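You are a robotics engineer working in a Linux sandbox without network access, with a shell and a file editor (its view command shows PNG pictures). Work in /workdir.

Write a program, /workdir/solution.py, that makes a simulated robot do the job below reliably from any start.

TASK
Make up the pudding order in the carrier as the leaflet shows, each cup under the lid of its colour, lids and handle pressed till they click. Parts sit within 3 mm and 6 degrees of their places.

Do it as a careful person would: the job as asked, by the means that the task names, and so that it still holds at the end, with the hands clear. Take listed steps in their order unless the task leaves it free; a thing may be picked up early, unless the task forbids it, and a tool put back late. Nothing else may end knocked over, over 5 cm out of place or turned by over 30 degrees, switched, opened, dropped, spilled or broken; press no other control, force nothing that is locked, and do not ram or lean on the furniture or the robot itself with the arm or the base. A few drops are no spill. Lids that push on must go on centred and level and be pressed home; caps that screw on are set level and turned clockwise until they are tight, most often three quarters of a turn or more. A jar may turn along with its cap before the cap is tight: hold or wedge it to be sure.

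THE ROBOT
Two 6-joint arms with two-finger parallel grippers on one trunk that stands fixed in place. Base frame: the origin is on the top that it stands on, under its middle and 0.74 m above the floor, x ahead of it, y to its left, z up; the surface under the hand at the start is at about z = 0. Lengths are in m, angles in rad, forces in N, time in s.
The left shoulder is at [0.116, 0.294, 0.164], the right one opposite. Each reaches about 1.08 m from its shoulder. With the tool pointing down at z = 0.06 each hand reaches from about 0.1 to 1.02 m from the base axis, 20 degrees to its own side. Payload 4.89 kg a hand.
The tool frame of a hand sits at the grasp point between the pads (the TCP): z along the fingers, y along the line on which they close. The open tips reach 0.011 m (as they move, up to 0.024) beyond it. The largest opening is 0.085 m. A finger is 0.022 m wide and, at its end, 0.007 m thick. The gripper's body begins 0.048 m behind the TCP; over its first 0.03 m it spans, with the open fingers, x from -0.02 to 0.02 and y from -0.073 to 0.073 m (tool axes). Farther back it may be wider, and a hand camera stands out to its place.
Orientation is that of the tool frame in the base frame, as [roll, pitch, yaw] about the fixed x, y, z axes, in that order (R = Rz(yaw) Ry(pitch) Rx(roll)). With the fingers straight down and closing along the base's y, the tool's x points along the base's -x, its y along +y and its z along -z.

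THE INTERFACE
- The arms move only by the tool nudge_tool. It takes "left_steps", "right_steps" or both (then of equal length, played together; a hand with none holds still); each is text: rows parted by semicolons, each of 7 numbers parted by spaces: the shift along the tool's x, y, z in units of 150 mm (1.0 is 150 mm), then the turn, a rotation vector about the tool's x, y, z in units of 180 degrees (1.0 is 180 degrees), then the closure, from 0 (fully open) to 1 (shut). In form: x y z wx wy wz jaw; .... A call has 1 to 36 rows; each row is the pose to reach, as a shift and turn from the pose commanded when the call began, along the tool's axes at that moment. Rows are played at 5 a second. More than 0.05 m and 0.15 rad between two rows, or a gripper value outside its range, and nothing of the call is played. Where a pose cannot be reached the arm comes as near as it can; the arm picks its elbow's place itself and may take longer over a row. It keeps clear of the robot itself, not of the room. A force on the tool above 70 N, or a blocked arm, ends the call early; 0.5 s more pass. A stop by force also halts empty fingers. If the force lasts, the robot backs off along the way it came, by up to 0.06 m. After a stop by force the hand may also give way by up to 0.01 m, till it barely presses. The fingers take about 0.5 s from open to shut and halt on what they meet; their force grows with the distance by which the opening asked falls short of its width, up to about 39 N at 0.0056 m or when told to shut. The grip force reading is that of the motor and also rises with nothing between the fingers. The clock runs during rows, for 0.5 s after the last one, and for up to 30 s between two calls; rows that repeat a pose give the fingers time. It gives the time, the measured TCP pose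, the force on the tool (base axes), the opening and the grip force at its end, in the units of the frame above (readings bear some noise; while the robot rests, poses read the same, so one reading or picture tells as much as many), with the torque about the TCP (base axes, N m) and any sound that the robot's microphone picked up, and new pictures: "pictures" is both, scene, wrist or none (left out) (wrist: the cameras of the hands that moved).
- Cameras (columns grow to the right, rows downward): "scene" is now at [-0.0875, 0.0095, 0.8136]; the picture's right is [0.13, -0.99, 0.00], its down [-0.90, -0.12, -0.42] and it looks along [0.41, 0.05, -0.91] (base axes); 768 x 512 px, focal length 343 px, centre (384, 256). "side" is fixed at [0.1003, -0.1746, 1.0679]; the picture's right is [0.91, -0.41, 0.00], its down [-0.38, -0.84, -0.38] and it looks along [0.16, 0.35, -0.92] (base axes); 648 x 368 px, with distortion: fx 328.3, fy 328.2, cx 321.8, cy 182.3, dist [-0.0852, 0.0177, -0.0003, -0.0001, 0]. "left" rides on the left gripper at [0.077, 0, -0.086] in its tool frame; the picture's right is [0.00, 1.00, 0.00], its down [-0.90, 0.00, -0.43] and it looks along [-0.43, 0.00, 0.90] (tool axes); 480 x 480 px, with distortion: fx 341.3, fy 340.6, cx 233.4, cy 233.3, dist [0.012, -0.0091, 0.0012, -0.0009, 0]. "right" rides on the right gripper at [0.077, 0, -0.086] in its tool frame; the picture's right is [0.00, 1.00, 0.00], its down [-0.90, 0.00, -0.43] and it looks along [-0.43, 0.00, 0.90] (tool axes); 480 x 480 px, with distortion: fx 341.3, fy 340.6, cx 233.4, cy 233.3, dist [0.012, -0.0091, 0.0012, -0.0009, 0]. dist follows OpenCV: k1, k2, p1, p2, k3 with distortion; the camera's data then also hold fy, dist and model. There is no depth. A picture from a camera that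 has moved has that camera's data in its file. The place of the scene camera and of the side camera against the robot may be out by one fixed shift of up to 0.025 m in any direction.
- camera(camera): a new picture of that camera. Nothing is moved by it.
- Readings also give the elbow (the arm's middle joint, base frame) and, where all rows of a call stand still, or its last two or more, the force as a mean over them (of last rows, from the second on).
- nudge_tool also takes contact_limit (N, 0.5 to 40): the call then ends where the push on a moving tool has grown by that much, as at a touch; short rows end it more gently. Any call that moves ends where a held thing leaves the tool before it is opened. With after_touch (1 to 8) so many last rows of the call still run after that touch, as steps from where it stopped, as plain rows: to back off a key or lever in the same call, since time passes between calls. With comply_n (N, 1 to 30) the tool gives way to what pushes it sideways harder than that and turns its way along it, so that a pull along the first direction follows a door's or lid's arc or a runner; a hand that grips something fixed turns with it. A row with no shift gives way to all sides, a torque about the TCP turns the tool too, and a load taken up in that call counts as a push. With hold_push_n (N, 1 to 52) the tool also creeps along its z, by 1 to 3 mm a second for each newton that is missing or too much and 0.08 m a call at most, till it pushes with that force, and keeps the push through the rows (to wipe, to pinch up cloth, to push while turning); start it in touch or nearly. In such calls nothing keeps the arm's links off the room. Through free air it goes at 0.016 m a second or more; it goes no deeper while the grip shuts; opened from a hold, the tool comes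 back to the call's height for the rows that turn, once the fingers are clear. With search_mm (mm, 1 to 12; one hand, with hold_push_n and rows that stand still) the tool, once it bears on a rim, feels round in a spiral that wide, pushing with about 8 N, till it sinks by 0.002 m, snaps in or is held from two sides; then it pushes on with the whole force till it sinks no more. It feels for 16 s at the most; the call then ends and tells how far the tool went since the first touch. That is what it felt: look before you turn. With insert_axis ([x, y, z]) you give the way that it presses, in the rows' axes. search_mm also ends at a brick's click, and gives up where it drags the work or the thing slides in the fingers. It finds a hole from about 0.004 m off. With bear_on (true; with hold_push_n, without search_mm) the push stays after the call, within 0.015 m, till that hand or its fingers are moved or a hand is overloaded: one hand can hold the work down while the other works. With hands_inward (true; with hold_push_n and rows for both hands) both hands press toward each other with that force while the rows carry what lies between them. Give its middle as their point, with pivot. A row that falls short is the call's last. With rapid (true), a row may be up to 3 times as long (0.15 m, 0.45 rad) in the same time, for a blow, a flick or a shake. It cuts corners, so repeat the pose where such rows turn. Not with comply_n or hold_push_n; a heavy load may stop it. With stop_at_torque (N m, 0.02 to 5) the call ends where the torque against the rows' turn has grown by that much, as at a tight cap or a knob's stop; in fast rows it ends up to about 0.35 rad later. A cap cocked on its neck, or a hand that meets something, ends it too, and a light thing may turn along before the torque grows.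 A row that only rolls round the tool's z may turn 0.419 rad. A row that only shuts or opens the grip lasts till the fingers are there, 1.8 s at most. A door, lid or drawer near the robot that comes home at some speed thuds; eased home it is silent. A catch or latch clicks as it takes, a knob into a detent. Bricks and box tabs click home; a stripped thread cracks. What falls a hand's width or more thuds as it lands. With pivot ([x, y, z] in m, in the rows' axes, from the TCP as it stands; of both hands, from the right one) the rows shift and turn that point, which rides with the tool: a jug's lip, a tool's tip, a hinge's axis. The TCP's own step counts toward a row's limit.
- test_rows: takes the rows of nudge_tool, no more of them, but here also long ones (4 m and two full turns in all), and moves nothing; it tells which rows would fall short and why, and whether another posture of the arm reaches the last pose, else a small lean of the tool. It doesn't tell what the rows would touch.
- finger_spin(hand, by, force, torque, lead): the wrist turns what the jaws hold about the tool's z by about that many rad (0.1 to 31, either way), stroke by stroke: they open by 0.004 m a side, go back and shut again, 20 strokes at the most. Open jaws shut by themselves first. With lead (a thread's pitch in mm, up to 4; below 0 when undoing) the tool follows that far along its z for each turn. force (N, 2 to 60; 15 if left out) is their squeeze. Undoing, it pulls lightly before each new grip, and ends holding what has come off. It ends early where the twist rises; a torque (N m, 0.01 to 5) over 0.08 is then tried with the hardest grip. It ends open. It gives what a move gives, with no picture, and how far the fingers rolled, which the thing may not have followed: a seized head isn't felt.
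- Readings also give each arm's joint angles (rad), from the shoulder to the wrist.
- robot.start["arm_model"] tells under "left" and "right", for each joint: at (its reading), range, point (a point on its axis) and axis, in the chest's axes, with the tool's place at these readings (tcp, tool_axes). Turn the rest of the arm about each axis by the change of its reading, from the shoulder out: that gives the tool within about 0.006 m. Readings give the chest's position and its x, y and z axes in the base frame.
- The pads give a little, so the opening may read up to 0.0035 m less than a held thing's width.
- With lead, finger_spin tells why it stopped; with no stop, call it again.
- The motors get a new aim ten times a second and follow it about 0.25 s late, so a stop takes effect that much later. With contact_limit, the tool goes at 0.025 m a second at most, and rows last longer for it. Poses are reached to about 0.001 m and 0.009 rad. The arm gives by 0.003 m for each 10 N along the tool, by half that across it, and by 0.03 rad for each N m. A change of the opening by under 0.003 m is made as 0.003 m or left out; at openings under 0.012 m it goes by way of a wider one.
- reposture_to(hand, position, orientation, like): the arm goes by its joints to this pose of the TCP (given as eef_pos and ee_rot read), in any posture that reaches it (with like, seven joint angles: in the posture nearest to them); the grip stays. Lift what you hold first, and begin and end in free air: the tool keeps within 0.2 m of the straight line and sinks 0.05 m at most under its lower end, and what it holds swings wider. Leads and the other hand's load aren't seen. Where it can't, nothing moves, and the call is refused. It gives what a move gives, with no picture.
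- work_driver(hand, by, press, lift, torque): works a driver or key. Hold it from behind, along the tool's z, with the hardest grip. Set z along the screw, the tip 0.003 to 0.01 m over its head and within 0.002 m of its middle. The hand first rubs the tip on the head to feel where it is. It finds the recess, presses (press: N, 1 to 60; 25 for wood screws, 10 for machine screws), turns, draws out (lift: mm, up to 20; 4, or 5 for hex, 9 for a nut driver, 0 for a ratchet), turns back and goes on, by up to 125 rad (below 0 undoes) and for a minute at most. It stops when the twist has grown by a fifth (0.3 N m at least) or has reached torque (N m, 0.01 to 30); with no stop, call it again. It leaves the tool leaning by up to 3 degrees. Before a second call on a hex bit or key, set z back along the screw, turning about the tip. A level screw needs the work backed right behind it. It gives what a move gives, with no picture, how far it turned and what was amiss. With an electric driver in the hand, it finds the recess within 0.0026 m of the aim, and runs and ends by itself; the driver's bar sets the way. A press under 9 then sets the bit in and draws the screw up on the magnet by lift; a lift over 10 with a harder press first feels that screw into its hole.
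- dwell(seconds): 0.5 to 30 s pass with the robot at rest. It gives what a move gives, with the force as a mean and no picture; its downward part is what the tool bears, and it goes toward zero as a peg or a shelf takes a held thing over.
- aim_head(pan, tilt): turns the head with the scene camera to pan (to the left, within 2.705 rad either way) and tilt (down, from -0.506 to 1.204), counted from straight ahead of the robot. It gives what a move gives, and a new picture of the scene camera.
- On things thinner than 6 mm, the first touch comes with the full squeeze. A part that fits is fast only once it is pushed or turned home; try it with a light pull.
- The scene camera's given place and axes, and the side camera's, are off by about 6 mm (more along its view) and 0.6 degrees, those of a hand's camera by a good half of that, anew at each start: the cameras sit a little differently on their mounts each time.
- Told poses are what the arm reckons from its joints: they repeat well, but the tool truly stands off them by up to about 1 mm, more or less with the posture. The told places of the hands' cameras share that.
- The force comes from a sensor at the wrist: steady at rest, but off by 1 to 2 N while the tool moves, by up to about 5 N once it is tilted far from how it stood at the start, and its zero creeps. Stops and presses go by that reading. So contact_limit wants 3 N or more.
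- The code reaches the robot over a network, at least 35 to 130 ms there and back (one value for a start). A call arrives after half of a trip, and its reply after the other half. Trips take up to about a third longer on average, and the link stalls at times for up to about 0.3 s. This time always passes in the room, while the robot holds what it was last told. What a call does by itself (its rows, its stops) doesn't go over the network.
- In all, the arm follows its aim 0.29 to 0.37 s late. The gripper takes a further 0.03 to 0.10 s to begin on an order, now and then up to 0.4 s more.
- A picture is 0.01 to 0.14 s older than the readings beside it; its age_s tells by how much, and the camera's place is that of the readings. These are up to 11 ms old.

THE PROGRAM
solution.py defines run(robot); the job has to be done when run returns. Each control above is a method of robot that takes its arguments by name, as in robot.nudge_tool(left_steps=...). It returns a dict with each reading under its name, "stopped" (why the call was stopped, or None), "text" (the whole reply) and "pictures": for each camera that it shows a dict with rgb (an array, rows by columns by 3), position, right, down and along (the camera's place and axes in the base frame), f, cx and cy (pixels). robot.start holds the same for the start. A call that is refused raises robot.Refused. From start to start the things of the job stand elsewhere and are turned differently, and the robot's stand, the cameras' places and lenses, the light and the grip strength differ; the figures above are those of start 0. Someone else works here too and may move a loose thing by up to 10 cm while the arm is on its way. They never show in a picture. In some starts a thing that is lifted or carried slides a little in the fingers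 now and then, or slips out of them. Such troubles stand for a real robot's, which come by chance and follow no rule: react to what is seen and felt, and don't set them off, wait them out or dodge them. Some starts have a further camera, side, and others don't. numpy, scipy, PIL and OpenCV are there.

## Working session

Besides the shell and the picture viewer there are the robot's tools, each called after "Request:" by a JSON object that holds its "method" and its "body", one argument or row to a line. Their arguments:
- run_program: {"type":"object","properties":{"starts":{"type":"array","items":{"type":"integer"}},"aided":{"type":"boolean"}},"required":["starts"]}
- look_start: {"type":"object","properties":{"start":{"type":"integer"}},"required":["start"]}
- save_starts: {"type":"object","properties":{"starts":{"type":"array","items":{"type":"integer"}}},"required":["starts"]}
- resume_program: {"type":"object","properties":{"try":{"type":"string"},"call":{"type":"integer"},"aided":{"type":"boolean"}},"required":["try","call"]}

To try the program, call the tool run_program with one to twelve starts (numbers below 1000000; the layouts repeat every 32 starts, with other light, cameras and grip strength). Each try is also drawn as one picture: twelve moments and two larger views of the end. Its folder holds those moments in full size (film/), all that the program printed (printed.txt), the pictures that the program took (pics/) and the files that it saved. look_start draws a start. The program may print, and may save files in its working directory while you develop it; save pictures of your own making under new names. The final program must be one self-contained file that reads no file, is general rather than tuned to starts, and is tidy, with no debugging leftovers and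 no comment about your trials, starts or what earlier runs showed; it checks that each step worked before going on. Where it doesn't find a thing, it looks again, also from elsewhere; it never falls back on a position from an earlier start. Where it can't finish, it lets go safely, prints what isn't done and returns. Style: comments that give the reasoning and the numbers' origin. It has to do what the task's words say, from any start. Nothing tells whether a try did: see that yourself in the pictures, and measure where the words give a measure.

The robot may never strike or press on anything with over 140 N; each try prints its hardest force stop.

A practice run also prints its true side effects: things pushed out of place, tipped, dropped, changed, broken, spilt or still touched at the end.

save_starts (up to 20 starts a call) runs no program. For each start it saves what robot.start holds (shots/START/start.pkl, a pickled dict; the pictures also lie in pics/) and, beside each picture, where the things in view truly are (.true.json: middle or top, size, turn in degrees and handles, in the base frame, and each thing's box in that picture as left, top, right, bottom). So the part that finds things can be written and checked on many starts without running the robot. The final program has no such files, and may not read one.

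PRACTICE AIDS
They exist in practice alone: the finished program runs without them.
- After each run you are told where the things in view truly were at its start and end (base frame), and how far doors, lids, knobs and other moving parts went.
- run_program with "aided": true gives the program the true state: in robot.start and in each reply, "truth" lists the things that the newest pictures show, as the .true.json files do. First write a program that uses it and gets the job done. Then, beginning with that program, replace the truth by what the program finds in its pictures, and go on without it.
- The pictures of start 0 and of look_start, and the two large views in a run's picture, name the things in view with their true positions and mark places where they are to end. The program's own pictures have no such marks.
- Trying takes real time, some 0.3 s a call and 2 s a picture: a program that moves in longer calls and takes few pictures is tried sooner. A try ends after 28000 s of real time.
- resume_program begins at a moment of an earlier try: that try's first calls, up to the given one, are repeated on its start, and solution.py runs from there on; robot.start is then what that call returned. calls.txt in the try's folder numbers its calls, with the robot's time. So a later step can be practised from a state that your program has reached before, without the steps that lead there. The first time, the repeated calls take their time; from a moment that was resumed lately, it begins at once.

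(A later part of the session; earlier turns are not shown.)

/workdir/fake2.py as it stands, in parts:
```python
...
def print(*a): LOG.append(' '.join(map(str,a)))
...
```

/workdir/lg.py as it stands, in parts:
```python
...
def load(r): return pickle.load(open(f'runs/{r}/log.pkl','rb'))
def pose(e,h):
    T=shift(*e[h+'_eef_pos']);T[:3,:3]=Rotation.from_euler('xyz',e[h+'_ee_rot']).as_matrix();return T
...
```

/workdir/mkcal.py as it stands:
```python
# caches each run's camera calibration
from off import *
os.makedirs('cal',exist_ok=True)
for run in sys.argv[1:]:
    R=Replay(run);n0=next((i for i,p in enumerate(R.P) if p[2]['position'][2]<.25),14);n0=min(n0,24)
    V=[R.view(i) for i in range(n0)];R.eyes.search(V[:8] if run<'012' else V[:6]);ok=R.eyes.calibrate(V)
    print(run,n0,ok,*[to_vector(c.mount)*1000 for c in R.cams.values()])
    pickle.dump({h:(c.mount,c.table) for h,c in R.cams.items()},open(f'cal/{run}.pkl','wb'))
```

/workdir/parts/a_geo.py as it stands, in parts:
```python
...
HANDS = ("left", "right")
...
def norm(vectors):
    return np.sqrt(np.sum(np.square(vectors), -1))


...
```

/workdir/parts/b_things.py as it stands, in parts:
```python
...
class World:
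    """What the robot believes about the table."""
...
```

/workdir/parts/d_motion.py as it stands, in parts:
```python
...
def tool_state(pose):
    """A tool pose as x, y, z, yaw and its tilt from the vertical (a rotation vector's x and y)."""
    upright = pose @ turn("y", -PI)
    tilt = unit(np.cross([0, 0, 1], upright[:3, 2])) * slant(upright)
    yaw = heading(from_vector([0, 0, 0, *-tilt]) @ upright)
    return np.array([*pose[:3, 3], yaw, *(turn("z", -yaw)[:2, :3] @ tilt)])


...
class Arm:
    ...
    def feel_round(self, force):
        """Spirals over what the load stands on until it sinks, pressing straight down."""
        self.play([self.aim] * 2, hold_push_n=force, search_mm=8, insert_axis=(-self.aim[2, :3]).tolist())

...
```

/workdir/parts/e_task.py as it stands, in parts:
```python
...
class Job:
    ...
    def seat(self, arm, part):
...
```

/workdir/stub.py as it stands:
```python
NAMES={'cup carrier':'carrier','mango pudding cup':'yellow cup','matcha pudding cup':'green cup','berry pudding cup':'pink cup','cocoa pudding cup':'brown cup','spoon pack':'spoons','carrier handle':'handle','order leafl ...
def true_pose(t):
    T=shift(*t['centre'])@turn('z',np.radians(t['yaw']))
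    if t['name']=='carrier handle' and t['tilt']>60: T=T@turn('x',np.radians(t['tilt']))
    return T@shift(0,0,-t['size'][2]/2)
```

Request:
{"method": "run_program", "body": {
  "starts": [98,99,100,101,102,105],
  "aided": true
}}

```text
start 98: the program ran to its end; ended at 1063 s after 619 calls; force stops 0; side effects: none; picture: runs/014_start98/film.png
truly, at the start (base frame, m): cup carrier middle [0.182, 0.102, 0.015], turned -10.0 degrees; mango pudding cup middle [0.245, 0.543, 0.03], turned 83.0 degrees; matcha pudding cup middle [0.432, 0.24, 0.03], turned -42.0 degrees; berry pudding cup middle [0.44, 0.089, 0.03], turned 84.0 degrees; cocoa pudding cup middle [0.061, 0.267, 0.03], turned -147.0 degrees; spoon pack middle [0.428, 0.365, 0.044], turned -115.0 degrees; yellow pudding lid middle [0.364, -0.157, 0.008], turned 110.0 degrees; green pudding lid middle [0.255, -0.06, 0.008], turned 90.0 degrees; pink pudding lid middle [0.217, -0.201, 0.008], turned -172.0 degrees; brown pudding lid middle [0.358, -0.004, 0.008], turned 164.0 degrees; carrier handle middle [0.249, -0.314, 0.011], turned -93.0 degrees; order leaflet middle [0.652, 0.088, 0.133], turned -93.0 degrees; handle holder middle [0.31, -0.265, 0.01], turned 90.0 degrees
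truly, at the end (base frame, m): cup carrier middle [0.196, 0.108, 0.015], turned -10.0 degrees; matcha pudding cup middle [0.249, 0.146, 0.034], turned -37.0 degrees; berry pudding cup middle [0.142, 0.07, 0.034], turned -15.0 degrees; cocoa pudding cup middle [0.233, 0.055, 0.034], turned 119.0 degrees; spoon pack middle [0.183, 0.032, 0.048], turned 170.0 degrees; yellow pudding lid middle [0.159, 0.161, 0.068], turned -147.0 degrees; green pudding lid middle [0.249, 0.146, 0.068], turned 104.0 degrees; pink pudding lid middle [0.142, 0.07, 0.068], turned 94.0 degrees; brown pudding lid middle [0.233, 0.055, 0.068], turned 166.0 degrees; carrier handle middle [0.196, 0.108, 0.064], turned 170.0 degrees
The order is made up.

start 99: the program ran to its end; ended at 971 s after 484 calls; force stops 0; side effects: none; picture: runs/014_start99/film.png
truly, at the start (base frame, m): cup carrier middle [0.209, 0.15, 0.015], turned 73.0 degrees; mango pudding cup middle [0.406, 0.116, 0.03], turned -104.0 degrees; matcha pudding cup middle [0.198, 0.393, 0.03], turned -79.0 degrees; berry pudding cup middle [0.358, 0.338, 0.03], turned -18.0 degrees; cocoa pudding cup middle [0.463, 0.425, 0.03], turned -158.0 degrees; spoon pack middle [0.305, 0.439, 0.044], turned -95.0 degrees; yellow pudding lid middle [0.423, -0.169, 0.008], turned -154.0 degrees; green pudding lid middle [0.205, -0.054, 0.008], turned -5.0 degrees; pink pudding lid middle [0.21, -0.215, 0.008], turned 66.0 degrees; brown pudding lid middle [0.38, -0.043, 0.008], turned 66.0 degrees; carrier handle middle [0.129, -0.19, 0.012], turned 126.0 degrees; order leaflet middle [0.613, 0.143, 0.133], turned -90.0 degrees; handle holder middle [0.31, -0.265, 0.01], turned 90.0 degrees
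truly, at the end (base frame, m): cup carrier middle [0.213, 0.152, 0.015], turned 73.0 degrees; mango pudding cup middle [0.155, 0.12, 0.034], turned 161.0 degrees; matcha pudding cup middle [0.183, 0.209, 0.034], turned -111.0 degrees; berry pudding cup middle [0.245, 0.095, 0.034], turned -63.0 degrees; cocoa pudding cup middle [0.27, 0.182, 0.034], turned -170.0 degrees; spoon pack middle [0.287, 0.13, 0.048], turned 73.0 degrees; yellow pudding lid middle [0.155, 0.12, 0.068], turned 98.0 degrees; green pudding lid middle [0.183, 0.209, 0.068], turned 151.0 degrees; pink pudding lid middle [0.245, 0.095, 0.068], turned 73.0 degrees; brown pudding lid middle [0.27, 0.182, 0.068], turned 122.0 degrees; carrier handle middle [0.213, 0.152, 0.064], turned -106.0 degrees
The order is made up.

start 100: the program ran to its end; ended at 1161 s after 598 calls; force stops 0; side effects: none; picture: runs/014_start100/film.png
truly, at the start (base frame, m): cup carrier middle [0.342, -0.065, 0.015], turned -98.0 degrees; mango pudding cup middle [0.11, 0.275, 0.03], turned -50.0 degrees; matcha pudding cup middle [0.43, 0.094, 0.03], turned -178.0 degrees; berry pudding cup middle [0.38, 0.228, 0.03], turned -53.0 degrees; cocoa pudding cup middle [0.275, 0.095, 0.03], turned -13.0 degrees; spoon pack middle [0.294, 0.285, 0.044], turned -88.0 degrees; yellow pudding lid middle [0.345, -0.268, 0.008], turned 59.0 degrees; green pudding lid middle [0.152, -0.177, 0.008], turned 154.0 degrees; pink pudding lid middle [0.452, -0.246, 0.008], turned 166.0 degrees; carrier handle middle [0.48, -0.462, 0.011], turned 109.0 degrees; order leaflet middle [0.627, -0.102, 0.133], turned -95.0 degrees; handle holder middle [0.31, -0.465, 0.01], turned 90.0 degrees
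truly, at the end (base frame, m): cup carrier middle [0.339, -0.091, 0.015], turned -92.0 degrees; mango pudding cup middle [0.387, -0.046, 0.034], turned -91.0 degrees; matcha pudding cup middle [0.382, -0.139, 0.034], turned -114.0 degrees; berry pudding cup middle [0.295, -0.043, 0.034], turned 63.0 degrees; cocoa pudding cup middle [0.291, -0.135, 0.034], turned -98.0 degrees; spoon pack middle [0.257, -0.077, 0.06], turned 85.0 degrees; yellow pudding lid middle [0.387, -0.046, 0.068], turned 128.0 degrees; green pudding lid middle [0.382, -0.139, 0.068], turned 174.0 degrees; pink pudding lid middle [0.295, -0.043, 0.068], turned -93.0 degrees; brown pudding lid middle [0.291, -0.135, 0.068], turned -121.0 degrees; carrier handle middle [0.48, -0.462, 0.011], turned 109.0 degrees; order leaflet middle [0.627, -0.102, 0.133], turned -95.0 degrees
Traceback (most recent call last):
  File "solution.py", line 1861, in run
    try: _run(p)
         ~~~~^^^
  File "solution.py", line 1831, in run
    job.do()
    ~~~~~~^^
  File "solution.py", line 1809, in do
    self.persist(self.place, part)
    ~~~~~~~~~~~~^^^^^^^^^^^^^^^^^^
  File "solution.py", line 1769, in persist
    self.take_stock(self.survey((attempt + 1) // 2))
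    ~~~~~~~~~~~~~~~^^^^^^^^^^^^^^^^^^^^^^^^^^^^^^^^^
  File "solution.py", line 1561, in take_stock
    self.eyes.examine(thing, self.look_round(spot, 3, self.rig.arms), spot)
    ~~~~~~~~~~~~~~~~~^^^^^^^^^^^^^^^^^^^^^^^^^^^^^^^^^^^^^^^^^^^^^^^^^^^^^^
  File "solution.py", line 822, in examine
    agreement, support = self.settle(self.body(thing, give), views)
                         ~~~~~~~~~~~^^^^^^^^^^^^^^^^^^^^^^^^^^^^^^^
  File "solution.py", line 665, in settle
    self.fit([body], views, reaches)
    ~~~~~~~~^^^^^^^^^^^^^^^^^^^^^^^^
  File "solution.py", line 615, in fit
    points, normals, materials = view.outline(thing.kind, thing.pose, 420 if thing.kind == "carrier" else 160)
                                 ~~~~~~~~~~~~^^^^^^^^^^^^^^^^^^^^^^^^^^^^^^^^^^^^^^^^^^^^^^^^^^^^^^^^^^^^^^^^^
  File "solution.py", line 520, in outline
    points = apply(pose, piece.points)
  File "solution.py", line 58, in apply
    return points @ np.swapaxes(pose[..., :3, :3], -1, -2) + pose[..., None, :3, 3]
                                ~~~~^^^^^^^^^^^^^
TypeError: 'NoneType' object is not subscriptable

start 101: the program ran to its end; ended at 575 s after 291 calls; force stops 0; side effects: none; picture: runs/014_start101/film.png
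truly, at the start (base frame, m): cup carrier middle [0.346, 0.126, 0.015], turned 170.0 degrees; matcha pudding cup middle [0.319, 0.317, 0.03], turned 162.0 degrees; berry pudding cup middle [0.423, 0.411, 0.03], turned 166.0 degrees; cocoa pudding cup middle [0.363, 0.556, 0.03], turned 96.0 degrees; spoon pack middle [0.442, 0.486, 0.044], turned -70.0 degrees; yellow pudding lid middle [0.145, -0.229, 0.008], turned 168.0 degrees; green pudding lid middle [0.281, -0.053, 0.008], turned -145.0 degrees; pink pudding lid middle [0.537, -0.171, 0.008], turned -88.0 degrees; brown pudding lid middle [0.091, 0.077, 0.008], turned -88.0 degrees; carrier handle middle [0.348, -0.284, 0.011], turned 155.0 degrees; order leaflet middle [0.643, 0.135, 0.133], turned -94.0 degrees; handle holder middle [0.31, -0.265, 0.01], turned 90.0 degrees
truly, at the end (base frame, m): cup carrier middle [0.346, 0.126, 0.015], turned 170.0 degrees; mango pudding cup middle [0.383, 0.073, 0.034], turned 157.0 degrees; matcha pudding cup middle [0.292, 0.088, 0.034], turned -52.0 degrees; berry pudding cup middle [0.399, 0.163, 0.034], turned 154.0 degrees; cocoa pudding cup middle [0.308, 0.179, 0.034], turned 160.0 degrees; spoon pack middle [0.442, 0.486, 0.044], turned -70.0 degrees; yellow pudding lid middle [0.383, 0.073, 0.068], turned 171.0 degrees; green pudding lid middle [0.292, 0.088, 0.068], turned 150.0 degrees; pink pudding lid middle [0.481, -0.2, 0.008], turned -86.0 degrees; brown pudding lid middle [0.091, 0.077, 0.008], turned -88.0 degrees; carrier handle middle [0.348, -0.284, 0.011], turned 155.0 degrees; order leaflet middle [0.643, 0.135, 0.133], turned -94.0 degrees; handle holder middle [0.31, -0.265, 0.01], turned 90.0 degrees
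Traceback (most recent call last):
  File "solution.py", line 1861, in run
    try: _run(p)
         ~~~~^^^
  File "solution.py", line 1831, in run
    job.do()
    ~~~~~~^^
  File "solution.py", line 1809, in do
    self.persist(self.place, part)
    ~~~~~~~~~~~~^^^^^^^^^^^^^^^^^^
  File "solution.py", line 1769, in persist
    self.take_stock(self.survey((attempt + 1) // 2))
    ~~~~~~~~~~~~~~~^^^^^^^^^^^^^^^^^^^^^^^^^^^^^^^^^
  File "solution.py", line 1561, in take_stock
    self.eyes.examine(thing, self.look_round(spot, 3, self.rig.arms), spot)
    ~~~~~~~~~~~~~~~~~^^^^^^^^^^^^^^^^^^^^^^^^^^^^^^^^^^^^^^^^^^^^^^^^^^^^^^
  File "solution.py", line 822, in examine
    agreement, support = self.settle(self.body(thing, give), views)
                         ~~~~~~~~~~~^^^^^^^^^^^^^^^^^^^^^^^^^^^^^^^
  File "solution.py", line 665, in settle
    self.fit([body], views, reaches)
    ~~~~~~~~^^^^^^^^^^^^^^^^^^^^^^^^
  File "solution.py", line 615, in fit
    points, normals, materials = view.outline(thing.kind, thing.pose, 420 if thing.kind == "carrier" else 160)
                                 ~~~~~~~~~~~~^^^^^^^^^^^^^^^^^^^^^^^^^^^^^^^^^^^^^^^^^^^^^^^^^^^^^^^^^^^^^^^^^
  File "solution.py", line 520, in outline
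    points = apply(pose, piece.points)
  File "solution.py", line 58, in apply
    return points @ np.swapaxes(pose[..., :3, :3], -1, -2) + pose[..., None, :3, 3]
                                ~~~~^^^^^^^^^^^^^
TypeError: 'NoneType' object is not subscriptable

start 102: the program ran to its end; ended at 1196 s after 555 calls; force stops 0; side effects: none; picture: runs/014_start102/film.png
truly, at the start (base frame, m): cup carrier middle [0.314, -0.003, 0.015], turned -90.0 degrees; mango pudding cup middle [0.143, 0.067, 0.03], turned 79.0 degrees; matcha pudding cup middle [0.326, 0.495, 0.03], turned -22.0 degrees; berry pudding cup middle [0.35, 0.227, 0.03], turned -3.0 degrees; cocoa pudding cup middle [0.419, 0.358, 0.03], turned -129.0 degrees; spoon pack middle [0.228, 0.364, 0.044], turned -68.0 degrees; yellow pudding lid middle [0.393, -0.22, 0.008], turned 39.0 degrees; green pudding lid middle [0.157, -0.135, 0.008], turned 106.0 degrees; pink pudding lid middle [0.103, -0.234, 0.008], turned -6.0 degrees; brown pudding lid middle [0.475, -0.001, 0.008], turned -93.0 degrees; carrier handle middle [0.219, -0.37, 0.011], turned -166.0 degrees; order leaflet middle [0.646, -0.06, 0.133], turned -84.0 degrees; handle holder middle [0.31, -0.365, 0.01], turned 90.0 degrees
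truly, at the end (base frame, m): cup carrier middle [0.315, -0.004, 0.015], turned -91.0 degrees; mango pudding cup middle [0.361, 0.042, 0.034], turned 57.0 degrees; matcha pudding cup middle [0.361, -0.05, 0.034], turned -113.0 degrees; berry pudding cup middle [0.268, 0.043, 0.034], turned 60.0 degrees; cocoa pudding cup middle [0.269, -0.049, 0.034], turned 94.0 degrees; spoon pack middle [0.236, -0.002, 0.048], turned -90.0 degrees; yellow pudding lid middle [0.361, 0.042, 0.068], turned 64.0 degrees; green pudding lid middle [0.361, -0.05, 0.068], turned 126.0 degrees; pink pudding lid middle [0.268, 0.043, 0.068], turned 8.0 degrees; brown pudding lid middle [0.269, -0.049, 0.068], turned -154.0 degrees; carrier handle middle [0.315, -0.004, 0.064], turned -90.0 degrees
The order is made up.

start 105: the program ran to its end; ended at 715 s after 334 calls; force stops 0; side effects: none; picture: runs/014_start105/film.png
truly, at the start (base frame, m): cup carrier middle [0.216, 0.006, 0.015], turned -85.0 degrees; mango pudding cup middle [0.405, 0.471, 0.03], turned -84.0 degrees; matcha pudding cup middle [0.438, 0.383, 0.03], turned -4.0 degrees; berry pudding cup middle [0.384, 0.262, 0.03], turned 157.0 degrees; cocoa pudding cup middle [0.208, 0.181, 0.03], turned 70.0 degrees; spoon pack middle [0.187, 0.342, 0.044], turned -87.0 degrees; yellow pudding lid middle [0.385, -0.132, 0.008], turned 177.0 degrees; green pudding lid middle [0.176, -0.162, 0.008], turned -25.0 degrees; pink pudding lid middle [0.287, -0.168, 0.008], turned -170.0 degrees; brown pudding lid middle [0.476, -0.267, 0.008], turned -34.0 degrees; carrier handle middle [0.3, -0.462, 0.012], turned -10.0 degrees; order leaflet middle [0.619, 0.057, 0.133], turned -91.0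 degrees; handle holder middle [0.309, -0.378, 0.01], turned 119.0 degrees
truly, at the end (base frame, m): cup carrier middle [0.213, 0.008, 0.015], turned -85.0 degrees; mango pudding cup middle [0.255, 0.057, 0.034], turned -69.0 degrees; matcha pudding cup middle [0.264, -0.034, 0.034], turned -59.0 degrees; berry pudding cup middle [0.163, 0.049, 0.034], turned -40.0 degrees; cocoa pudding cup middle [0.172, -0.042, 0.034], turned -151.0 degrees; spoon pack middle [0.137, 0.0, 0.048], turned -84.0 degrees; yellow pudding lid middle [0.255, 0.057, 0.068], turned -149.0 degrees; green pudding lid middle [0.264, -0.034, 0.068], turned -5.0 degrees; pink pudding lid middle [0.163, 0.049, 0.068], turned -52.0 degrees; brown pudding lid middle [0.172, -0.042, 0.068], turned -164.0 degrees; carrier handle middle [0.213, 0.008, 0.064], turned -85.0 degrees
The order is made up.
```

```bash
cd /workdir && for r in runs/014_*; do echo "== $r"; grep -v "^  File\|^    [a-z~^]\|^     *[~^]" $r/notes.txt | cut -c1-260; done; (export OMP_NUM_THREADS=1; python3 mkcal.py 014_start98 014_start99 014_start100 & python3 mkcal.py 014_start101 014_start102 014_start105; wait); cat fz.py
```

```text
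== runs/014_start100
SAB drop green cup call 69
Trying again: the green cup slipped out of the left hand.
Trying again: the green cup is not where it was.
SAB drop spoons call 303
Trying again: the spoons slipped out of the right hand.
Trying again: the spoons does not sit in its place.
Traceback (most recent call last):
TypeError: 'NoneType' object is not subscriptable

== runs/014_start101
SAB carrier
Trying again: the carrier is not where it was.
Traceback (most recent call last):
TypeError: 'NoneType' object is not subscriptable

== runs/014_start102
Trying again: the brown cup is not where it was.
   [call 154 t 319.6 heard None | stopped in row 6 (left hand): the held thing left the tool; the commanded pose is now the measured one [] ]
Trying again: the brown cup slipped out of the left hand.
SAB drop pink lid call 261
Trying again: the pink lid slipped out of the left hand.
   [call 297 t 624.8 heard None | stopped in row 10 (right hand): the held thing left the tool; the commanded pose is now the measured one [] ]
Trying again: the pink lid slipped out of the right hand.
Trying again: the pink lid cannot be seated as it is held.
SAB bias spoons [ 0.0056 -0.0018  0.    ]
   [call 464 t 985.5 heard None | stopped in row 2 (right hand): it sank and bears again, or is held from two sides; the commanded pose is now the measured one [] ]
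SAB drop handle call 480
   [call 480 t 1024.6 heard thud | None [] ]
Trying again: the handle slipped out of the left hand.
The order is made up.
== runs/014_start105
   [call 237 t 462.5 heard None | None ['row 6 (row 6: the arm would meet the other arm; short by 0.004 m and 0.0 rad)'] ]
Trying again: the right arm fell short of a pose.
SAB bias handle [ 0.0068 -0.0017  0.    ]
   [call 314 t 660.5 heard None | stopped in row 2 (right hand): it sank and bears again, or is held from two sides; the commanded pose is now the measured one [] ]
The order is made up.
== runs/014_start98
Trying again: the yellow cup is not where it was.
SAB bias spoons [0.0069 0.0025 0.    ]
SAB bias handle [0.0069 0.0033 0.    ]
   [call 605 t 1026.2 heard snap | stopped in row 2 (right hand): it sank and bears again, or is held from two sides; the commanded pose is now the measured one [] ]
The order is made up.
== runs/014_start99
SAB drop yellow lid call 151
   [call 151 t 313.7 heard thud | None [] ]
Trying again: the yellow lid slipped out of the right hand.
SAB drop green lid call 208
Trying again: the green lid slipped out of the right hand.
   [call 291 t 614.3 heard None | stopped in row 7 (left hand): the held thing left the tool; the commanded pose is now the measured one [] ]
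Trying again: the brown lid slipped out of the left hand.
SAB bias spoons [ 0.0045 -0.0009  0.    ]
SAB bias handle [0.0068 0.0027 0.    ]
   [call 471 t 933.0 heard snap | stopped in row 2 (right hand): it sank and bears again, or is held from two sides; the commanded pose is now the measured one [] ]
The order is made up.
014_start101 20 True [-0.34 -2.24 -5.07 -0.12 -0.37 -7.82] [ 0.29 -3.51  0.61 -1.07 -1.88  3.85]
014_start102 20 True [ 2.81 -3.07  2.73  3.33  0.73  3.57] [-1.81  0.72  3.24 -4.38  2.41 -1.32]
014_start105 14 True [-2.14 -1.12 -5.33  1.81  4.6   0.25] [-0.42 -2.95  0.    5.42 -4.55  1.21]
014_start98 20 True [-3.38  4.2   3.4  -6.53  0.72 -2.07] [-0.5  -3.17  0.89 -2.53  0.42  4.43]
014_start99 20 True [ 0.31  0.06 -1.09 -3.99  9.39 -0.29] [-0.08 -1.62 -3.21  3.86  2.41 -3.01]
014_start100 14 True [-1.79  1.01  0.41 -1.68  2.87 -2.7 ] [ 0.49  0.39 -3.89 -1.51 -0.21  6.77]
from lg import *
L=load(sys.argv[1]);h=sys.argv[4]
for e in L[int(sys.argv[2]):int(sys.argv[3])+1]:
    if 'left_eef_pos' in e: print(e['call'][0],e['call'][2],(tool_state(pose(e,h))*[1000,1000,1000,1,1,1]).round(2),'w%.1f'%(e[h+'_gripper_width']*1000),np.array(e.get(h+'_mean force',e[h+'_force'])),e.get('heard') or '',(e.get('stopped') or '')[:30])
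    else: print(e['call'][0],'pic',[(t['name'][:9],t['centre'],t['tilt']) for t in e.get('truth',[]) if t['name'] in('cup carrier','carrier handle')])
```

```bash
cd /workdir && cat > fz.py <<'E'
from lg import *
L=load(sys.argv[1]);h=sys.argv[4];names=['carrier']+sys.argv[5:]
for e in L[int(sys.argv[2]):int(sys.argv[3])+1]:
    if 'left_eef_pos' in e:
        s=tool_state(pose(e,h));print(e['call'][0],''.join(k[0] for k in e['call'][2]),'%.1f %.1f %.1f'%tuple(s[:3]*1000),s[3:].round(2),'w%.1f'%(e[h+'_gripper_width']*1000),np.array(e.get(h+'_mean force',e[h+'_force'])).round(0),e.get('heard') or '',(e.get('stopped') or '')[28:50])
    else: print(e['call'][0],'pic',e['call'][2].get('camera'),[(NAMES[t['name']],t['centre'],t['yaw'],t['tilt']) for t in e.get('truth',[]) if NAMES.get(t['name']) in names])
E
python3 - <<'E'
import sys;sys.path.insert(0,'/workdir')
import os;os.chdir('/workdir')
from lg import *
for run in ('014_start98','014_start99','014_start100','014_start105'):
    L=load(run);last=None;print(run,[ (e['call'][0],[h for h in HANDS if 0]) for e in L if 'search_mm' in e['call'][2]])
    for e in L:
        t=next((t for t in e.get('truth',[]) if t['name']=='cup carrier'),None)
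        if t and (last is None or norm(np.subtract(t['centre'],last))>.0015): print('  ',e['call'][0],t['centre'],t['yaw']);last=t['centre']
E
```

```text
014_start98 [(294, []), (416, []), (510, []), (605, [])]
   0 [0.182, 0.102, 0.015] -10.0
   416 [0.186, 0.103, 0.015] -10.0
   510 [0.191, 0.106, 0.015] -10.0
   605 [0.196, 0.108, 0.015] -10.0
014_start99 [(360, []), (471, [])]
   0 [0.209, 0.15, 0.015] 73.0
   360 [0.211, 0.15, 0.015] 74.0
   423 [0.213, 0.151, 0.015] 74.0
014_start100 [(372, []), (465, [])]
   0 [0.342, -0.065, 0.015] -98.0
   372 [0.345, -0.069, 0.015] -98.0
   465 [0.343, -0.083, 0.015] -94.0
   467 [0.341, -0.083, 0.015] -94.0
   478 [0.339, -0.085, 0.015] -94.0
   490 [0.339, -0.087, 0.015] -93.0
   500 [0.338, -0.089, 0.015] -92.0
   518 [0.338, -0.091, 0.015] -92.0
014_start105 [(314, [])]
   0 [0.216, 0.006, 0.015] -85.0
   314 [0.213, 0.007, 0.015] -85.0
```

```bash
cd /workdir && python3 fz.py 014_start98 276 312 left spoons | cut -c1-200; python3 fz.py 014_start98 398 432 left handle| cut -c1-200
```

```text
276 c 429.9 364.4 94.3 [-0.53  0.01  0.  ] w30.7 [1. 0. 0.]  
277  429.9 364.4 94.4 [-0.53  0.01  0.  ] w17.3 [1. 0. 0.]  
278  429.9 364.4 94.3 [-0.53  0.01  0.  ] w17.3 [1. 0. 0.]  
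279  430.0 363.4 184.2 [-0.53  0.01  0.  ] w17.3 [1. 0. 0.]  
280  163.8 21.4 184.3 [-1.74  0.   -0.  ] w17.3 [1. 0. 0.]  
281 pic left [('carrier', [0.182, 0.102, 0.015], -10.0, 0), ('spoons', [0.164, 0.024, 0.134], 170.0, 1)]
282  165.5 21.0 146.6 [-1.74  0.   -0.  ] w17.3 [1. 0. 0.]  
283  164.6 20.8 146.7 [-1.74 -0.01  0.  ] w17.3 [1. 0. 0.]  
284 pic left [('carrier', [0.182, 0.102, 0.015], -10.0, 0), ('spoons', [0.164, 0.023, 0.096], 170.0, 2)]
285  164.4 20.1 147.2 [-1.74  0.   -0.  ] w17.3 [1. 0. 0.]  
286  165.1 21.3 146.1 [-1.74  0.   -0.  ] w17.3 [1. 0. 0.]  
287 c 165.1 21.1 124.3 [-1.74  0.   -0.  ] w17.3 [ 1. -0.  0.]  ): the force on the to
288  165.6 21.0 124.3 [-1.73 -0.   -0.  ] w17.3 [1. 1. 5.]  
289  165.1 20.6 124.2 [-1.73  0.   -0.  ] w17.3 [ 1.  2. 10.]  
290  165.5 20.3 122.1 [-1.73 -0.   -0.01] w17.3 [-0.  2. 12.]  
291  165.3 20.8 120.6 [-1.73 -0.   -0.01] w17.3 [ 0.  2. 12.]  
292  165.4 20.2 120.5 [-1.73 -0.   -0.01] w17.3 [ 0.  2. 16.]  
293  165.2 20.9 120.5 [-1.73 -0.   -0.01] w17.3 [1. 0. 0.]  
294 hsi 170.7 21.8 114.4 [-1.74 -0.01  0.01] w17.3 [1. 0. 8.]  
295 c 171.1 21.0 114.2 [-1.74 -0.01  0.  ] w17.3 [ 0. -0.  1.]  : the force on the too
296  170.8 21.2 114.2 [-1.74 -0.01  0.  ] w17.3 [1. 1. 6.]  
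297 c 170.8 21.2 114.2 [-1.74 -0.01  0.  ] w17.3 [1. 0. 0.]  : the force on the too
298  170.9 21.1 114.2 [-1.74 -0.01  0.  ] w17.3 [1. 1. 5.]  
299 c 171.0 21.1 114.1 [-1.74 -0.01  0.  ] w17.3 [1. 0. 0.]  : the force on the too
300  171.1 21.0 114.1 [-1.74 -0.01  0.  ] w17.3 [1. 1. 5.]  
301 c 171.1 21.0 114.0 [-1.74 -0.    0.  ] w17.3 [ 1. -0.  1.]  : the force on the too
302  171.2 20.9 114.0 [-1.74 -0.01  0.  ] w17.3 [1. 1. 5.]  
303 c 171.2 20.8 113.9 [-1.74 -0.01  0.  ] w17.3 [ 1. -0.  1.]  : the force on the too
304  171.3 20.8 113.9 [-1.74 -0.01  0.  ] w17.3 [1. 1. 5.]  
305 c 171.4 20.7 113.8 [-1.74 -0.01  0.  ] w17.3 [0. 0. 1.]  : the force on the too
306  171.0 20.4 113.6 [-1.74 -0.    0.  ] w17.3 [1. 1. 6.]  
307 c 171.1 20.5 113.6 [-1.74 -0.    0.  ] w17.3 [1. 0. 1.]  : the force on the too
308  171.2 20.4 113.5 [-1.74 -0.01  0.  ] w17.3 [1. 1. 5.]  
309 c 171.2 20.7 113.4 [-1.74 -0.    0.  ] w17.3 [1. 0. 0.]  : the force on the too
310  171.4 20.6 113.4 [-1.74 -0.01  0.  ] w17.3 [1. 1. 5.]  
311 c 171.4 20.6 113.4 [-1.74 -0.    0.  ] w17.3 [1. 0. 1.]  : the force on the too
312  171.5 20.5 113.3 [-1.74 -0.01  0.  ] w17.3 [1. 1. 5.]  
398  219.1 -150.8 218.8 [-0.   -0.    1.57] w14.1 [ 4. -6. -2.]  
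399 c 219.1 -150.8 218.8 [-0.   -0.    1.57] w14.1 [ 4. -6. -2.]  
400  219.1 -150.8 218.7 [-0.   -0.    1.57] w14.1 [ 4. -6. -2.]  
401  219.6 -150.8 219.0 [-0.   -0.    1.57] w26.4 [ 4. -6. -2.]  
402  279.3 -150.4 219.0 [-0.   -0.    1.57] w26.4 [ 4. -5. -2.]  
403 pic left [('carrier', [0.182, 0.101, 0.015], -10.0, 0), ('handle', [0.199, -0.151, 0.221], -91.0, 0)]
404 pic right [('carrier', [0.182, 0.101, 0.015], -10.0, 0), ('handle', [0.199, -0.151, 0.221], -91.0, 0)]
405  449.6 627.3 422.7 [0.8 0.  0. ] w26.4 [ 1.  0. -0.]  
406  449.5 627.1 422.7 [0.8 0.  0. ] w26.4 [ 1.  0. -0.]  
407 pic right [('carrier', [0.182, 0.101, 0.015], -10.0, 0), ('handle', [0.188, 0.097, 0.148], 170.0, 0)]
408  449.5 627.1 422.7 [0.8 0.  0. ] w26.4 [ 1.  0. -0.]  
409 pic right [('carrier', [0.182, 0.101, 0.015], -10.0, 0), ('handle', [0.188, 0.098, 0.115], 170.0, 0)]
410  449.5 627.1 422.7 [0.8 0.  0. ] w26.4 [ 1.  0. -0.]  
411 c 449.5 627.1 422.7 [0.8 0.  0. ] w26.4 [ 1.  0. -0.]  d): the force on the t
412  449.5 627.1 422.7 [0.8 0.  0. ] w26.4 [ 1. -0. -0.]  
413  449.5 627.1 422.7 [0.8 0.  0. ] w26.4 [ 1. -0. -0.]  
414  449.4 627.1 422.7 [0.8 0.  0. ] w26.4 [ 1.  0. -0.]  
415  449.5 627.1 422.7 [0.8 0.  0. ] w26.4 [ 1.  0. -0.]  
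416 hsi 449.5 627.1 422.7 [0.8 0.  0. ] w26.4 [ 1. -0. -0.]  
417 c 449.5 627.1 422.7 [0.8 0.  0. ] w26.4 [ 1.  0. -0.]  ): the force on the to
418  449.5 627.1 422.7 [0.8 0.  0. ] w26.4 [ 1. -0. -0.]  
419 c 449.5 627.1 422.7 [0.8 0.  0. ] w26.4 [ 1. -0. -0.]  ): the force on the to
420  449.5 627.1 422.7 [0.8 0.  0. ] w26.4 [ 1. -0. -0.]  
421 c 449.5 627.1 422.7 [0.8 0.  0. ] w26.4 [1. 0. 0.]  ): the force on the to
422  449.5 627.1 422.7 [0.8 0.  0. ] w26.4 [ 1. -0. -0.]  
423 c 449.5 627.1 422.7 [0.8 0.  0. ] w26.4 [ 0.  0. -0.]  ): the force on the to
424  449.5 627.1 422.7 [0.8 0.  0. ] w26.4 [ 1. -0. -0.]  
425 c 449.5 627.1 422.7 [0.8 0.  0. ] w26.4 [ 1.  0. -0.]  ): the force on the to
426  449.5 627.1 422.7 [0.8 0.  0. ] w26.4 [ 1. -0. -0.]  
427 c 449.5 627.1 422.7 [0.8 0.  0. ] w26.4 [ 1.  0. -0.]  ): the force on the to
428  449.5 627.1 422.7 [0.8 0.  0. ] w26.4 [ 1. -0. -0.]  
429 c 449.5 627.1 422.7 [0.8 0.  0. ] w26.4 [ 1. -0. -0.]  ): the force on the to
430  449.5 627.1 422.7 [0.8 0.  0. ] w26.4 [ 1. -0. -0.]  
431 c 449.5 627.1 422.7 [0.8 0.  0. ] w26.4 [ 1. -0. -0.]  ): the force on the to
432  449.5 627.1 422.7 [0.8 0.  0. ] w26.4 [ 1. -0. -0.]  
```

```bash
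cd /workdir && python3 fz.py 014_start98 370 385 left spoons | cut -c1-200; python3 fz.py 014_start98 407 420 right handle| cut -c1-200;  python3 fz.py 014_start98 494 513 right handle| cut -c1-200; python3 fz.py 014_start98 596 612 right handle| cut -c1-200; python3 - <<'E'
import sys;sys.path.insert(0,'/workdir')
import os;os.chdir('/workdir')
from lg import *
for run,ns in (('014_start98',(294,416,510,605)),('014_start99',(360,471)),('014_start100',(372,465)),('014_start105',(314,)),('014_start102',(464,))):
    L=load(run)
    for n in ns: print(run,n,L[n]['time']-L[n-1]['time'],{k:v for k,v in L[n].items() if not k.startswith(('left_','right_','chest','head')) and k not in('truth','pictures','call','time')})
E
```

```text
370  171.5 20.8 112.4 [-1.74 -0.01  0.  ] w16.8 [1. 0. 5.]  
371 c 171.3 20.9 112.5 [-1.74 -0.01  0.  ] w16.8 [ 1. -0.  1.]  : the force on the too
372  171.4 20.8 112.4 [-1.74 -0.01  0.  ] w16.8 [1. 1. 5.]  
373 c 171.5 20.8 112.4 [-1.74 -0.    0.  ] w16.8 [1. 0. 1.]  : the force on the too
374  171.2 20.8 112.4 [-1.74 -0.    0.  ] w16.8 [1. 0. 5.]  
375  171.1 20.8 112.4 [-1.74 -0.    0.  ] w16.8 [ 1. -0.  0.]  
376  171.1 20.8 112.4 [-1.74 -0.    0.  ] w28.8 [ 1. -0. -0.]  
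377  171.0 21.5 184.7 [-1.74 -0.    0.  ] w28.8 [ 1.  0. -0.]  
378  171.1 20.6 184.5 [-1.74 -0.    0.  ] w28.8 [ 1. -0. -0.]  
379 pic left [('carrier', [0.182, 0.101, 0.015], -10.0, 0), ('spoons', [0.169, 0.025, 0.048], 170.0, 0)]
380  171.1 20.6 184.5 [-1.74 -0.    0.  ] w28.8 [ 1.  0. -1.]  
381  245.8 -315.0 107.6 [-0.06  0.   -0.04] w31.7 [ 1. -0.  0.]  
382 pic left [('carrier', [0.182, 0.101, 0.015], -10.0, 0), ('spoons', [0.169, 0.025, 0.048], 170.0, 0)]
383  248.9 -314.5 62.1 [-0.06  0.   -0.04] w31.7 [1. 0. 0.]  
384 pic left [('carrier', [0.182, 0.101, 0.015], -10.0, 0), ('spoons', [0.169, 0.025, 0.048], 170.0, 0)]
385  247.7 -314.7 62.2 [-0.06  0.   -0.04] w31.7 [1. 0. 0.]  
407 pic right [('carrier', [0.182, 0.101, 0.015], -10.0, 0), ('handle', [0.188, 0.097, 0.148], 170.0, 0)]
408  188.7 97.6 178.3 [-0.17  0.    0.  ] w16.0 [-0.  0.  0.]  
409 pic right [('carrier', [0.182, 0.101, 0.015], -10.0, 0), ('handle', [0.188, 0.098, 0.115], 170.0, 0)]
410  188.7 97.6 178.3 [-0.17  0.    0.  ] w16.0 [-0.  0.  0.]  
411 c 189.1 96.8 153.4 [-0.17  0.01 -0.01] w16.0 [-0. -0.  0.]  d): the force on the t
412  189.2 97.0 153.4 [-0.17  0.   -0.01] w16.0 [-0. -0.  5.]  
413  189.3 97.2 153.4 [-0.17  0.   -0.01] w16.0 [-1. -1. 10.]  
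414  189.3 97.4 153.4 [-0.17  0.   -0.01] w16.0 [-1. -2. 15.]  
415  188.7 97.1 153.5 [-0.17  0.01 -0.01] w16.0 [ 0. -1.  0.]  
416 hsi 183.0 97.6 153.0 [-0.17 -0.01 -0.01] w16.0 [-0. -0.  8.]  
417 c 183.5 98.1 152.9 [-0.17 -0.01 -0.01] w16.0 [0. 0. 1.]  ): the force on the to
418  182.9 97.7 152.9 [-0.17 -0.   -0.01] w16.0 [ 1. -1.  5.]  
419 c 183.0 98.0 152.9 [-0.17 -0.01 -0.01] w16.0 [0. 0. 0.]  ): the force on the to
420  182.8 97.5 152.9 [-0.17  0.   -0.01] w16.0 [-1. -2.  6.]  
494  183.6 98.5 152.9 [-0.17  0.   -0.01] w16.0 [-0. -0.  5.]  
495 c 183.4 98.0 152.9 [-0.17  0.   -0.01] w16.0 [0. 0. 0.]  ): the force on the to
496  183.4 98.2 152.9 [-0.17  0.   -0.01] w16.0 [-0. -0.  5.]  
497  183.4 98.1 152.9 [-0.17  0.   -0.01] w16.0 [-0.  0.  0.]  
498  182.8 98.0 212.6 [-0.17  0.   -0.01] w16.0 [-0.  0. -0.]  
499  182.8 98.1 212.4 [-0.17  0.   -0.01] w16.0 [-0.  0. -0.]  
500  189.0 97.1 212.2 [-0.17  0.   -0.01] w16.0 [-0. -0. -0.]  
501 pic right [('carrier', [0.186, 0.104, 0.015], -10.0, 0), ('handle', [0.189, 0.097, 0.149], 170.0, 0)]
502  192.0 99.6 178.3 [-0.17  0.    0.  ] w16.0 [0. 0. 0.]  
503 pic right [('carrier', [0.186, 0.104, 0.015], -10.0, 0), ('handle', [0.191, 0.1, 0.115], 170.0, 1)]
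504  193.0 99.9 178.3 [-0.17  0.01 -0.01] w16.0 [-0.  0. -0.]  
505 c 193.0 99.7 153.0 [-0.17  0.01 -0.01] w16.0 [-0.  0.  1.]  d): the force on the t
506  193.0 99.9 152.9 [-0.17  0.   -0.01] w16.0 [-0. -0.  5.]  
507  193.1 100.0 152.9 [-0.17  0.   -0.01] w16.0 [-1. -0. 10.]  
508  193.3 99.8 152.9 [-0.17  0.01 -0.  ] w16.0 [-2. -0. 14.]  
509  193.4 99.3 152.9 [-0.17  0.01 -0.01] w16.0 [-0. -0.  0.]  
510 hsi 187.9 100.6 152.6 [-0.17 -0.01 -0.01] w16.0 [-0. -0.  8.]  
511 c 187.8 100.8 152.5 [-0.17 -0.   -0.01] w16.0 [-0. -0.  1.]  ): the force on the to
512  187.2 101.5 152.6 [-0.17 -0.   -0.01] w16.0 [ 0. -1.  5.]  
513 c 187.3 101.6 152.6 [-0.17 -0.   -0.01] w16.0 [-1. -0.  2.]  ): the force on the to
596  197.9 101.7 178.8 [-0.18  0.   -0.  ] w16.0 [0. 0. 0.]  
597 pic right [('carrier', [0.191, 0.106, 0.015], -10.0, 0), ('handle', [0.197, 0.102, 0.116], 170.0, 1)]
598  197.8 101.7 178.6 [-0.17  0.   -0.  ] w16.0 [0. 0. 0.]  
599  198.7 103.5 178.6 [-0.18 -0.01 -0.01] w16.0 [ 0.  0. -0.]  
600 c 198.5 103.1 152.7 [-0.18 -0.01 -0.01] w16.0 [-0.  0.  1.]  d): the force on the t
601  198.6 103.2 152.7 [-0.18 -0.01 -0.01] w16.0 [-1. -0.  5.]  
602  198.6 103.4 152.7 [-0.18 -0.01 -0.01] w16.0 [-1. -1. 10.]  
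603  198.7 103.6 152.7 [-0.18 -0.01 -0.01] w16.0 [-2. -2. 15.]  
604  198.7 103.5 152.7 [-0.18 -0.01 -0.01] w16.0 [0. 0. 1.]  
605 hsi 196.4 107.6 126.5 [-0.17  0.   -0.01] w16.0 [-0. -0.  7.] snap ): it sank and bears a
606  196.4 107.6 126.5 [-0.17  0.   -0.01] w28.5 [0. 0. 0.]  
607  196.3 107.6 212.6 [-0.17  0.   -0.01] w28.5 [ 0.  0. -0.]  
608 pic right [('carrier', [0.196, 0.108, 0.015], -10.0, 0), ('handle', [0.196, 0.108, 0.064], 170.0, 0)]
609  448.3 -628.1 419.0 [-0.8  0.   0. ] w85.1 [ 0.  0. -0.]  
610  448.2 -628.1 418.9 [-0.8  0.   0. ] w85.1 [ 0.  1. -0.]  
611 pic left [('carrier', [0.196, 0.108, 0.015], -10.0, 0), ('handle', [0.196, 0.108, 0.064], 170.0, 0)]
612  448.3 -627.9 418.9 [-0.8  0.   0. ] w85.1 [0. 1. 0.]  
014_start98 294 17.299999999999955 {'stopped': None, "left joints allow a turn about the tool's z of": [2.269, -3.84], 'the left tool went since the first touch': [0.0052, 0.0005, -0.0056]}
014_start98 416 17.299999999999955 {'stopped': None, "right joints allow a turn about the tool's z of": [1.745, -4.189], 'the right tool went since the first touch': [-0.0059, 0.0004, -0.0002]}
014_start98 510 17.299999999999955 {'stopped': None, "right joints allow a turn about the tool's z of": [1.745, -4.189], 'the right tool went since the first touch': [-0.0058, 0.0012, -0.0003]}
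014_start98 605 14.100000000000023 {'stopped': 'stopped in row 2 (right hand): it sank and bears again, or is held from two sides; the commanded pose is now the measured one', "right joints allow a turn about the tool's z of": [1.745, -4.189], 'the right tool went since the first touch': [-0.0024, 0.0039, -0.0262], 'heard': 'snap', 'stopped in row 2 (right hand)': 'it sank and bears again, or is held from two sides; the commanded pose is now the measured one'}
014_start99 360 17.299999999999955 {'stopped': None, "left joints allow a turn about the tool's z of": [3.316, -2.793], 'the left tool went since the first touch': [0.0043, 0.0035, -0.0028]}
014_start99 471 13.0 {'stopped': 'stopped in row 2 (right hand): it sank and bears again, or is held from two sides; the commanded pose is now the measured one', "right joints allow a turn about the tool's z of": [1.92, -2.793], 'the right tool went since the first touch': [-0.0044, -0.0033, -0.0263], 'heard': 'snap', 'stopped in row 2 (right hand)': 'it sank and bears again, or is held from two sides; the commanded pose is now the measured one'}
014_start100 372 17.299999999999955 {'stopped': None, "right joints allow a turn about the tool's z of": [3.665, -2.269], 'the right tool went since the first touch': [0.0035, -0.0041, -0.0027]}
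014_start100 465 17.399999999999977 {'stopped': None, "right joints allow a turn about the tool's z of": [3.665, -2.269], 'the right tool went since the first touch': [-0.0034, -0.0043, -0.006]}
014_start105 314 18.100000000000023 {'stopped': 'stopped in row 2 (right hand): it sank and bears again, or is held from two sides; the commanded pose is now the measured one', "right joints allow a turn about the tool's z of": [3.665, -2.269], 'the right tool went since the first touch': [0.0, -0.005, -0.0251], 'stopped in row 2 (right hand)': 'it sank and bears again, or is held from two sides; the commanded pose is now the measured one'}
014_start102 464 12.0 {'stopped': 'stopped in row 2 (right hand): it sank and bears again, or is held from two sides; the commanded pose is now the measured one', "right joints allow a turn about the tool's z of": [3.665, -2.269], 'the right tool went since the first touch': [0.0002, -0.0043, -0.0265], 'stopped in row 2 (right hand)': 'it sank and bears again, or is held from two sides; the commanded pose is now the measured one'}
```

```bash
cd /workdir && cat > mo.py <<'E'
# contact point from the wrist's moment when a part stands on a rim
from lg import *
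np.set_printoptions(precision=1,suppress=True,linewidth=220)
for run in sys.argv[1:]:
    L=load(run)
    for n,e in enumerate(L):
        if 'search_mm' not in e['call'][2]: continue
        k=max(i for i in range(n) if L[i].get('loads') and any(L[i]['loads'].values()))
        h=next(h for h in HANDS if L[k]['loads'][h]);name=L[k]['loads'][h];T={NAMES[t['name']]:t for t in L[k]['truth'] if t['name'] in NAMES}
        w=World();part={t.name:t for t in w.things}[name];seat=true_pose(T['carrier'])@part.seat
        tp=pose(L[k-1],h);c=np.array(T[name]['centre'])
        f0=next(i for i in range(k+1,n) if 'contact_limit' in L[i]['call'][2]);free=L[f0-1]
        off=c-seat[:3,3]+pose(L[f0],h)[:3,3]-tp[:3,3]
        print(run,n,name,'true off',off[:2]*1000,'tilt',T[name]['tilt'],[k for k in free if 'mo' in k and h in k])
        for i in range(f0+1,n-1):
            g=lambda e:(np.array(e.get(h+'_mean force',e[h+'_force'])),np.array(e[h+'_moment']))
            F,M=[a-b for a,b in zip(g(L[i]),g(free))];P=pose(L[i],h)
            foot=(P@L[k]['belief'][name][1])[:3,3]-P[:3,3]
            M2=M-np.cross(foot,F);r=np.array([-M2[1],M2[0]])/F[2]
            print('     F',F,'M',M*1000,'contact - believed foot',r*1000)
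E
python3 mo.py 014_start98 014_start99 014_start100 014_start102 014_start105
```

```text
014_start98 294 spoons true off [-4.1 -2.9] tilt 2 ['left_moment']
     F [-0.6  0.8  5.1] M [  60. -170.   20.] contact - believed foot [41.3 -9.8]
     F [-0.7  1.9  9.9] M [ 170. -160.   10.] contact - believed foot [19.2 -6.8]
     F [-1.6  1.5 11.9] M [  40. -100.    0.] contact - believed foot [ 17.5 -14.6]
     F [-1.4  1.8 11.9] M [ 30. -80.  10.] contact - believed foot [ 14.3 -17.8]
     F [-1.3  2.  15.5] M [  0. -60.   0.] contact - believed foot [  8.6 -17.9]
014_start98 416 handle true off [ 6.4 -3.8] tilt 0 ['right_moment']
     F [ 0.3 -0.5  4.8] M [-40.  90.   0.] contact - believed foot [-19.5  -0.1]
     F [-0.  -1.   9.6] M [-160.  160.  -10.] contact - believed foot [-10.6  -8.3]
     F [-0.8 -2.4 14.6] M [-240.  160.    0.] contact - believed foot [ 1.7 -0.2]
014_start98 510 handle true off [ 6.  -3.9] tilt 1 ['right_moment']
     F [-0.2 -0.5  5.1] M [-130.  100.  -10.] contact - believed foot [ -9.1 -18.3]
     F [-0.9 -0.5 10. ] M [-170.  100.  -20.] contact - believed foot [  7.3 -15.2]
     F [-1.6 -0.6 14.6] M [-160.  160.  -10.] contact - believed foot [  8.3 -10.9]
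014_start98 605 handle true off [ 6.6 -2.6] tilt 1 ['right_moment']
     F [-0.9 -0.9  5.4] M [-90. -10.  10.] contact - believed foot [29.5  0.3]
     F [-1.5 -1.8 10.1] M [-90. -30.   0.] contact - believed foot [27.2  9.1]
     F [-1.9 -2.6 14.7] M [-200.   70.    0.] contact - believed foot [17.9  5.4]
014_start99 360 spoons true off [ 3.9 -0.2] tilt 0 ['left_moment']
     F [-1.2  0.2  5.4] M [70.  0.  0.] contact - believed foot [22.7 10. ]
     F [-2.   0.1 10.4] M [70.  0. 10.] contact - believed foot [19.2  6.4]
     F [-1.3 -0.4 15.1] M [ -40. -130.  -20.] contact - believed foot [17.4  0.9]
014_start99 471 handle true off [3.7 4.9] tilt 0 ['right_moment']
     F [-0.3 -1.   4.9] M [-30.  60.  10.] contact - believed foot [-0.6 25.8]
     F [-0.7 -1.9  9.3] M [-90.  90. -10.] contact - believed foot [ 3.9 22. ]
     F [-1.2 -2.9 13.8] M [-130.  130.   10.] contact - believed foot [ 5.2 22.3]
014_start100 372 spoons true off [-0.7 -1.5] tilt 2 ['right_moment']
     F [-0.5 -0.4  5.3] M [-30.  60.  30.] contact - believed foot [-2.6  1.8]
     F [-0.9 -0.5 10.4] M [-90. 140.  20.] contact - believed foot [-5.5 -4.4]
     F [-0.3  0.6 14.7] M [-10.  80.  30.] contact - believed foot [-3.8 -5.2]
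014_start100 465 spoons true off [ 0.4 -5.5] tilt 9 ['right_moment']
     F [-0.8 -0.4  5.5] M [-60.  20. -10.] contact - believed foot [10.6 -3.2]
     F [-1.6 -0.3 10.4] M [-90.  40. -20.] contact - believed foot [10.8 -5.5]
     F [-2.2  1.2 15.1] M [ 20.  70. -20.] contact - believed foot [ 9.6 -6.7]
014_start102 464 spoons true off [-2.3  3.2] tilt 0 ['right_moment']
     F [-1.2 -0.4  4.6] M [-100.  -50.    0.] contact - believed foot [33.8 -7.9]
     F [-2.  -1.4  9.7] M [-120.  -50.    0.] contact - believed foot [22.7  6.1]
     F [-0.2 -2.1 14.5] M [-180.  -20.   20.] contact - believed foot [0.3 6.4]
014_start105 314 handle true off [-2.6  5.7] tilt 1 ['right_moment']
     F [-0.1 -0.6  5.5] M [-140.  100.   20.] contact - believed foot [-17.8  -6.1]
     F [-0.7 -1.5 10.7] M [-180.  140.   20.] contact - believed foot [-6.9  6.4]
     F [-0.4 -2.4 15.2] M [-260.   40.    0.] contact - believed foot [-1.1  8.2]
```

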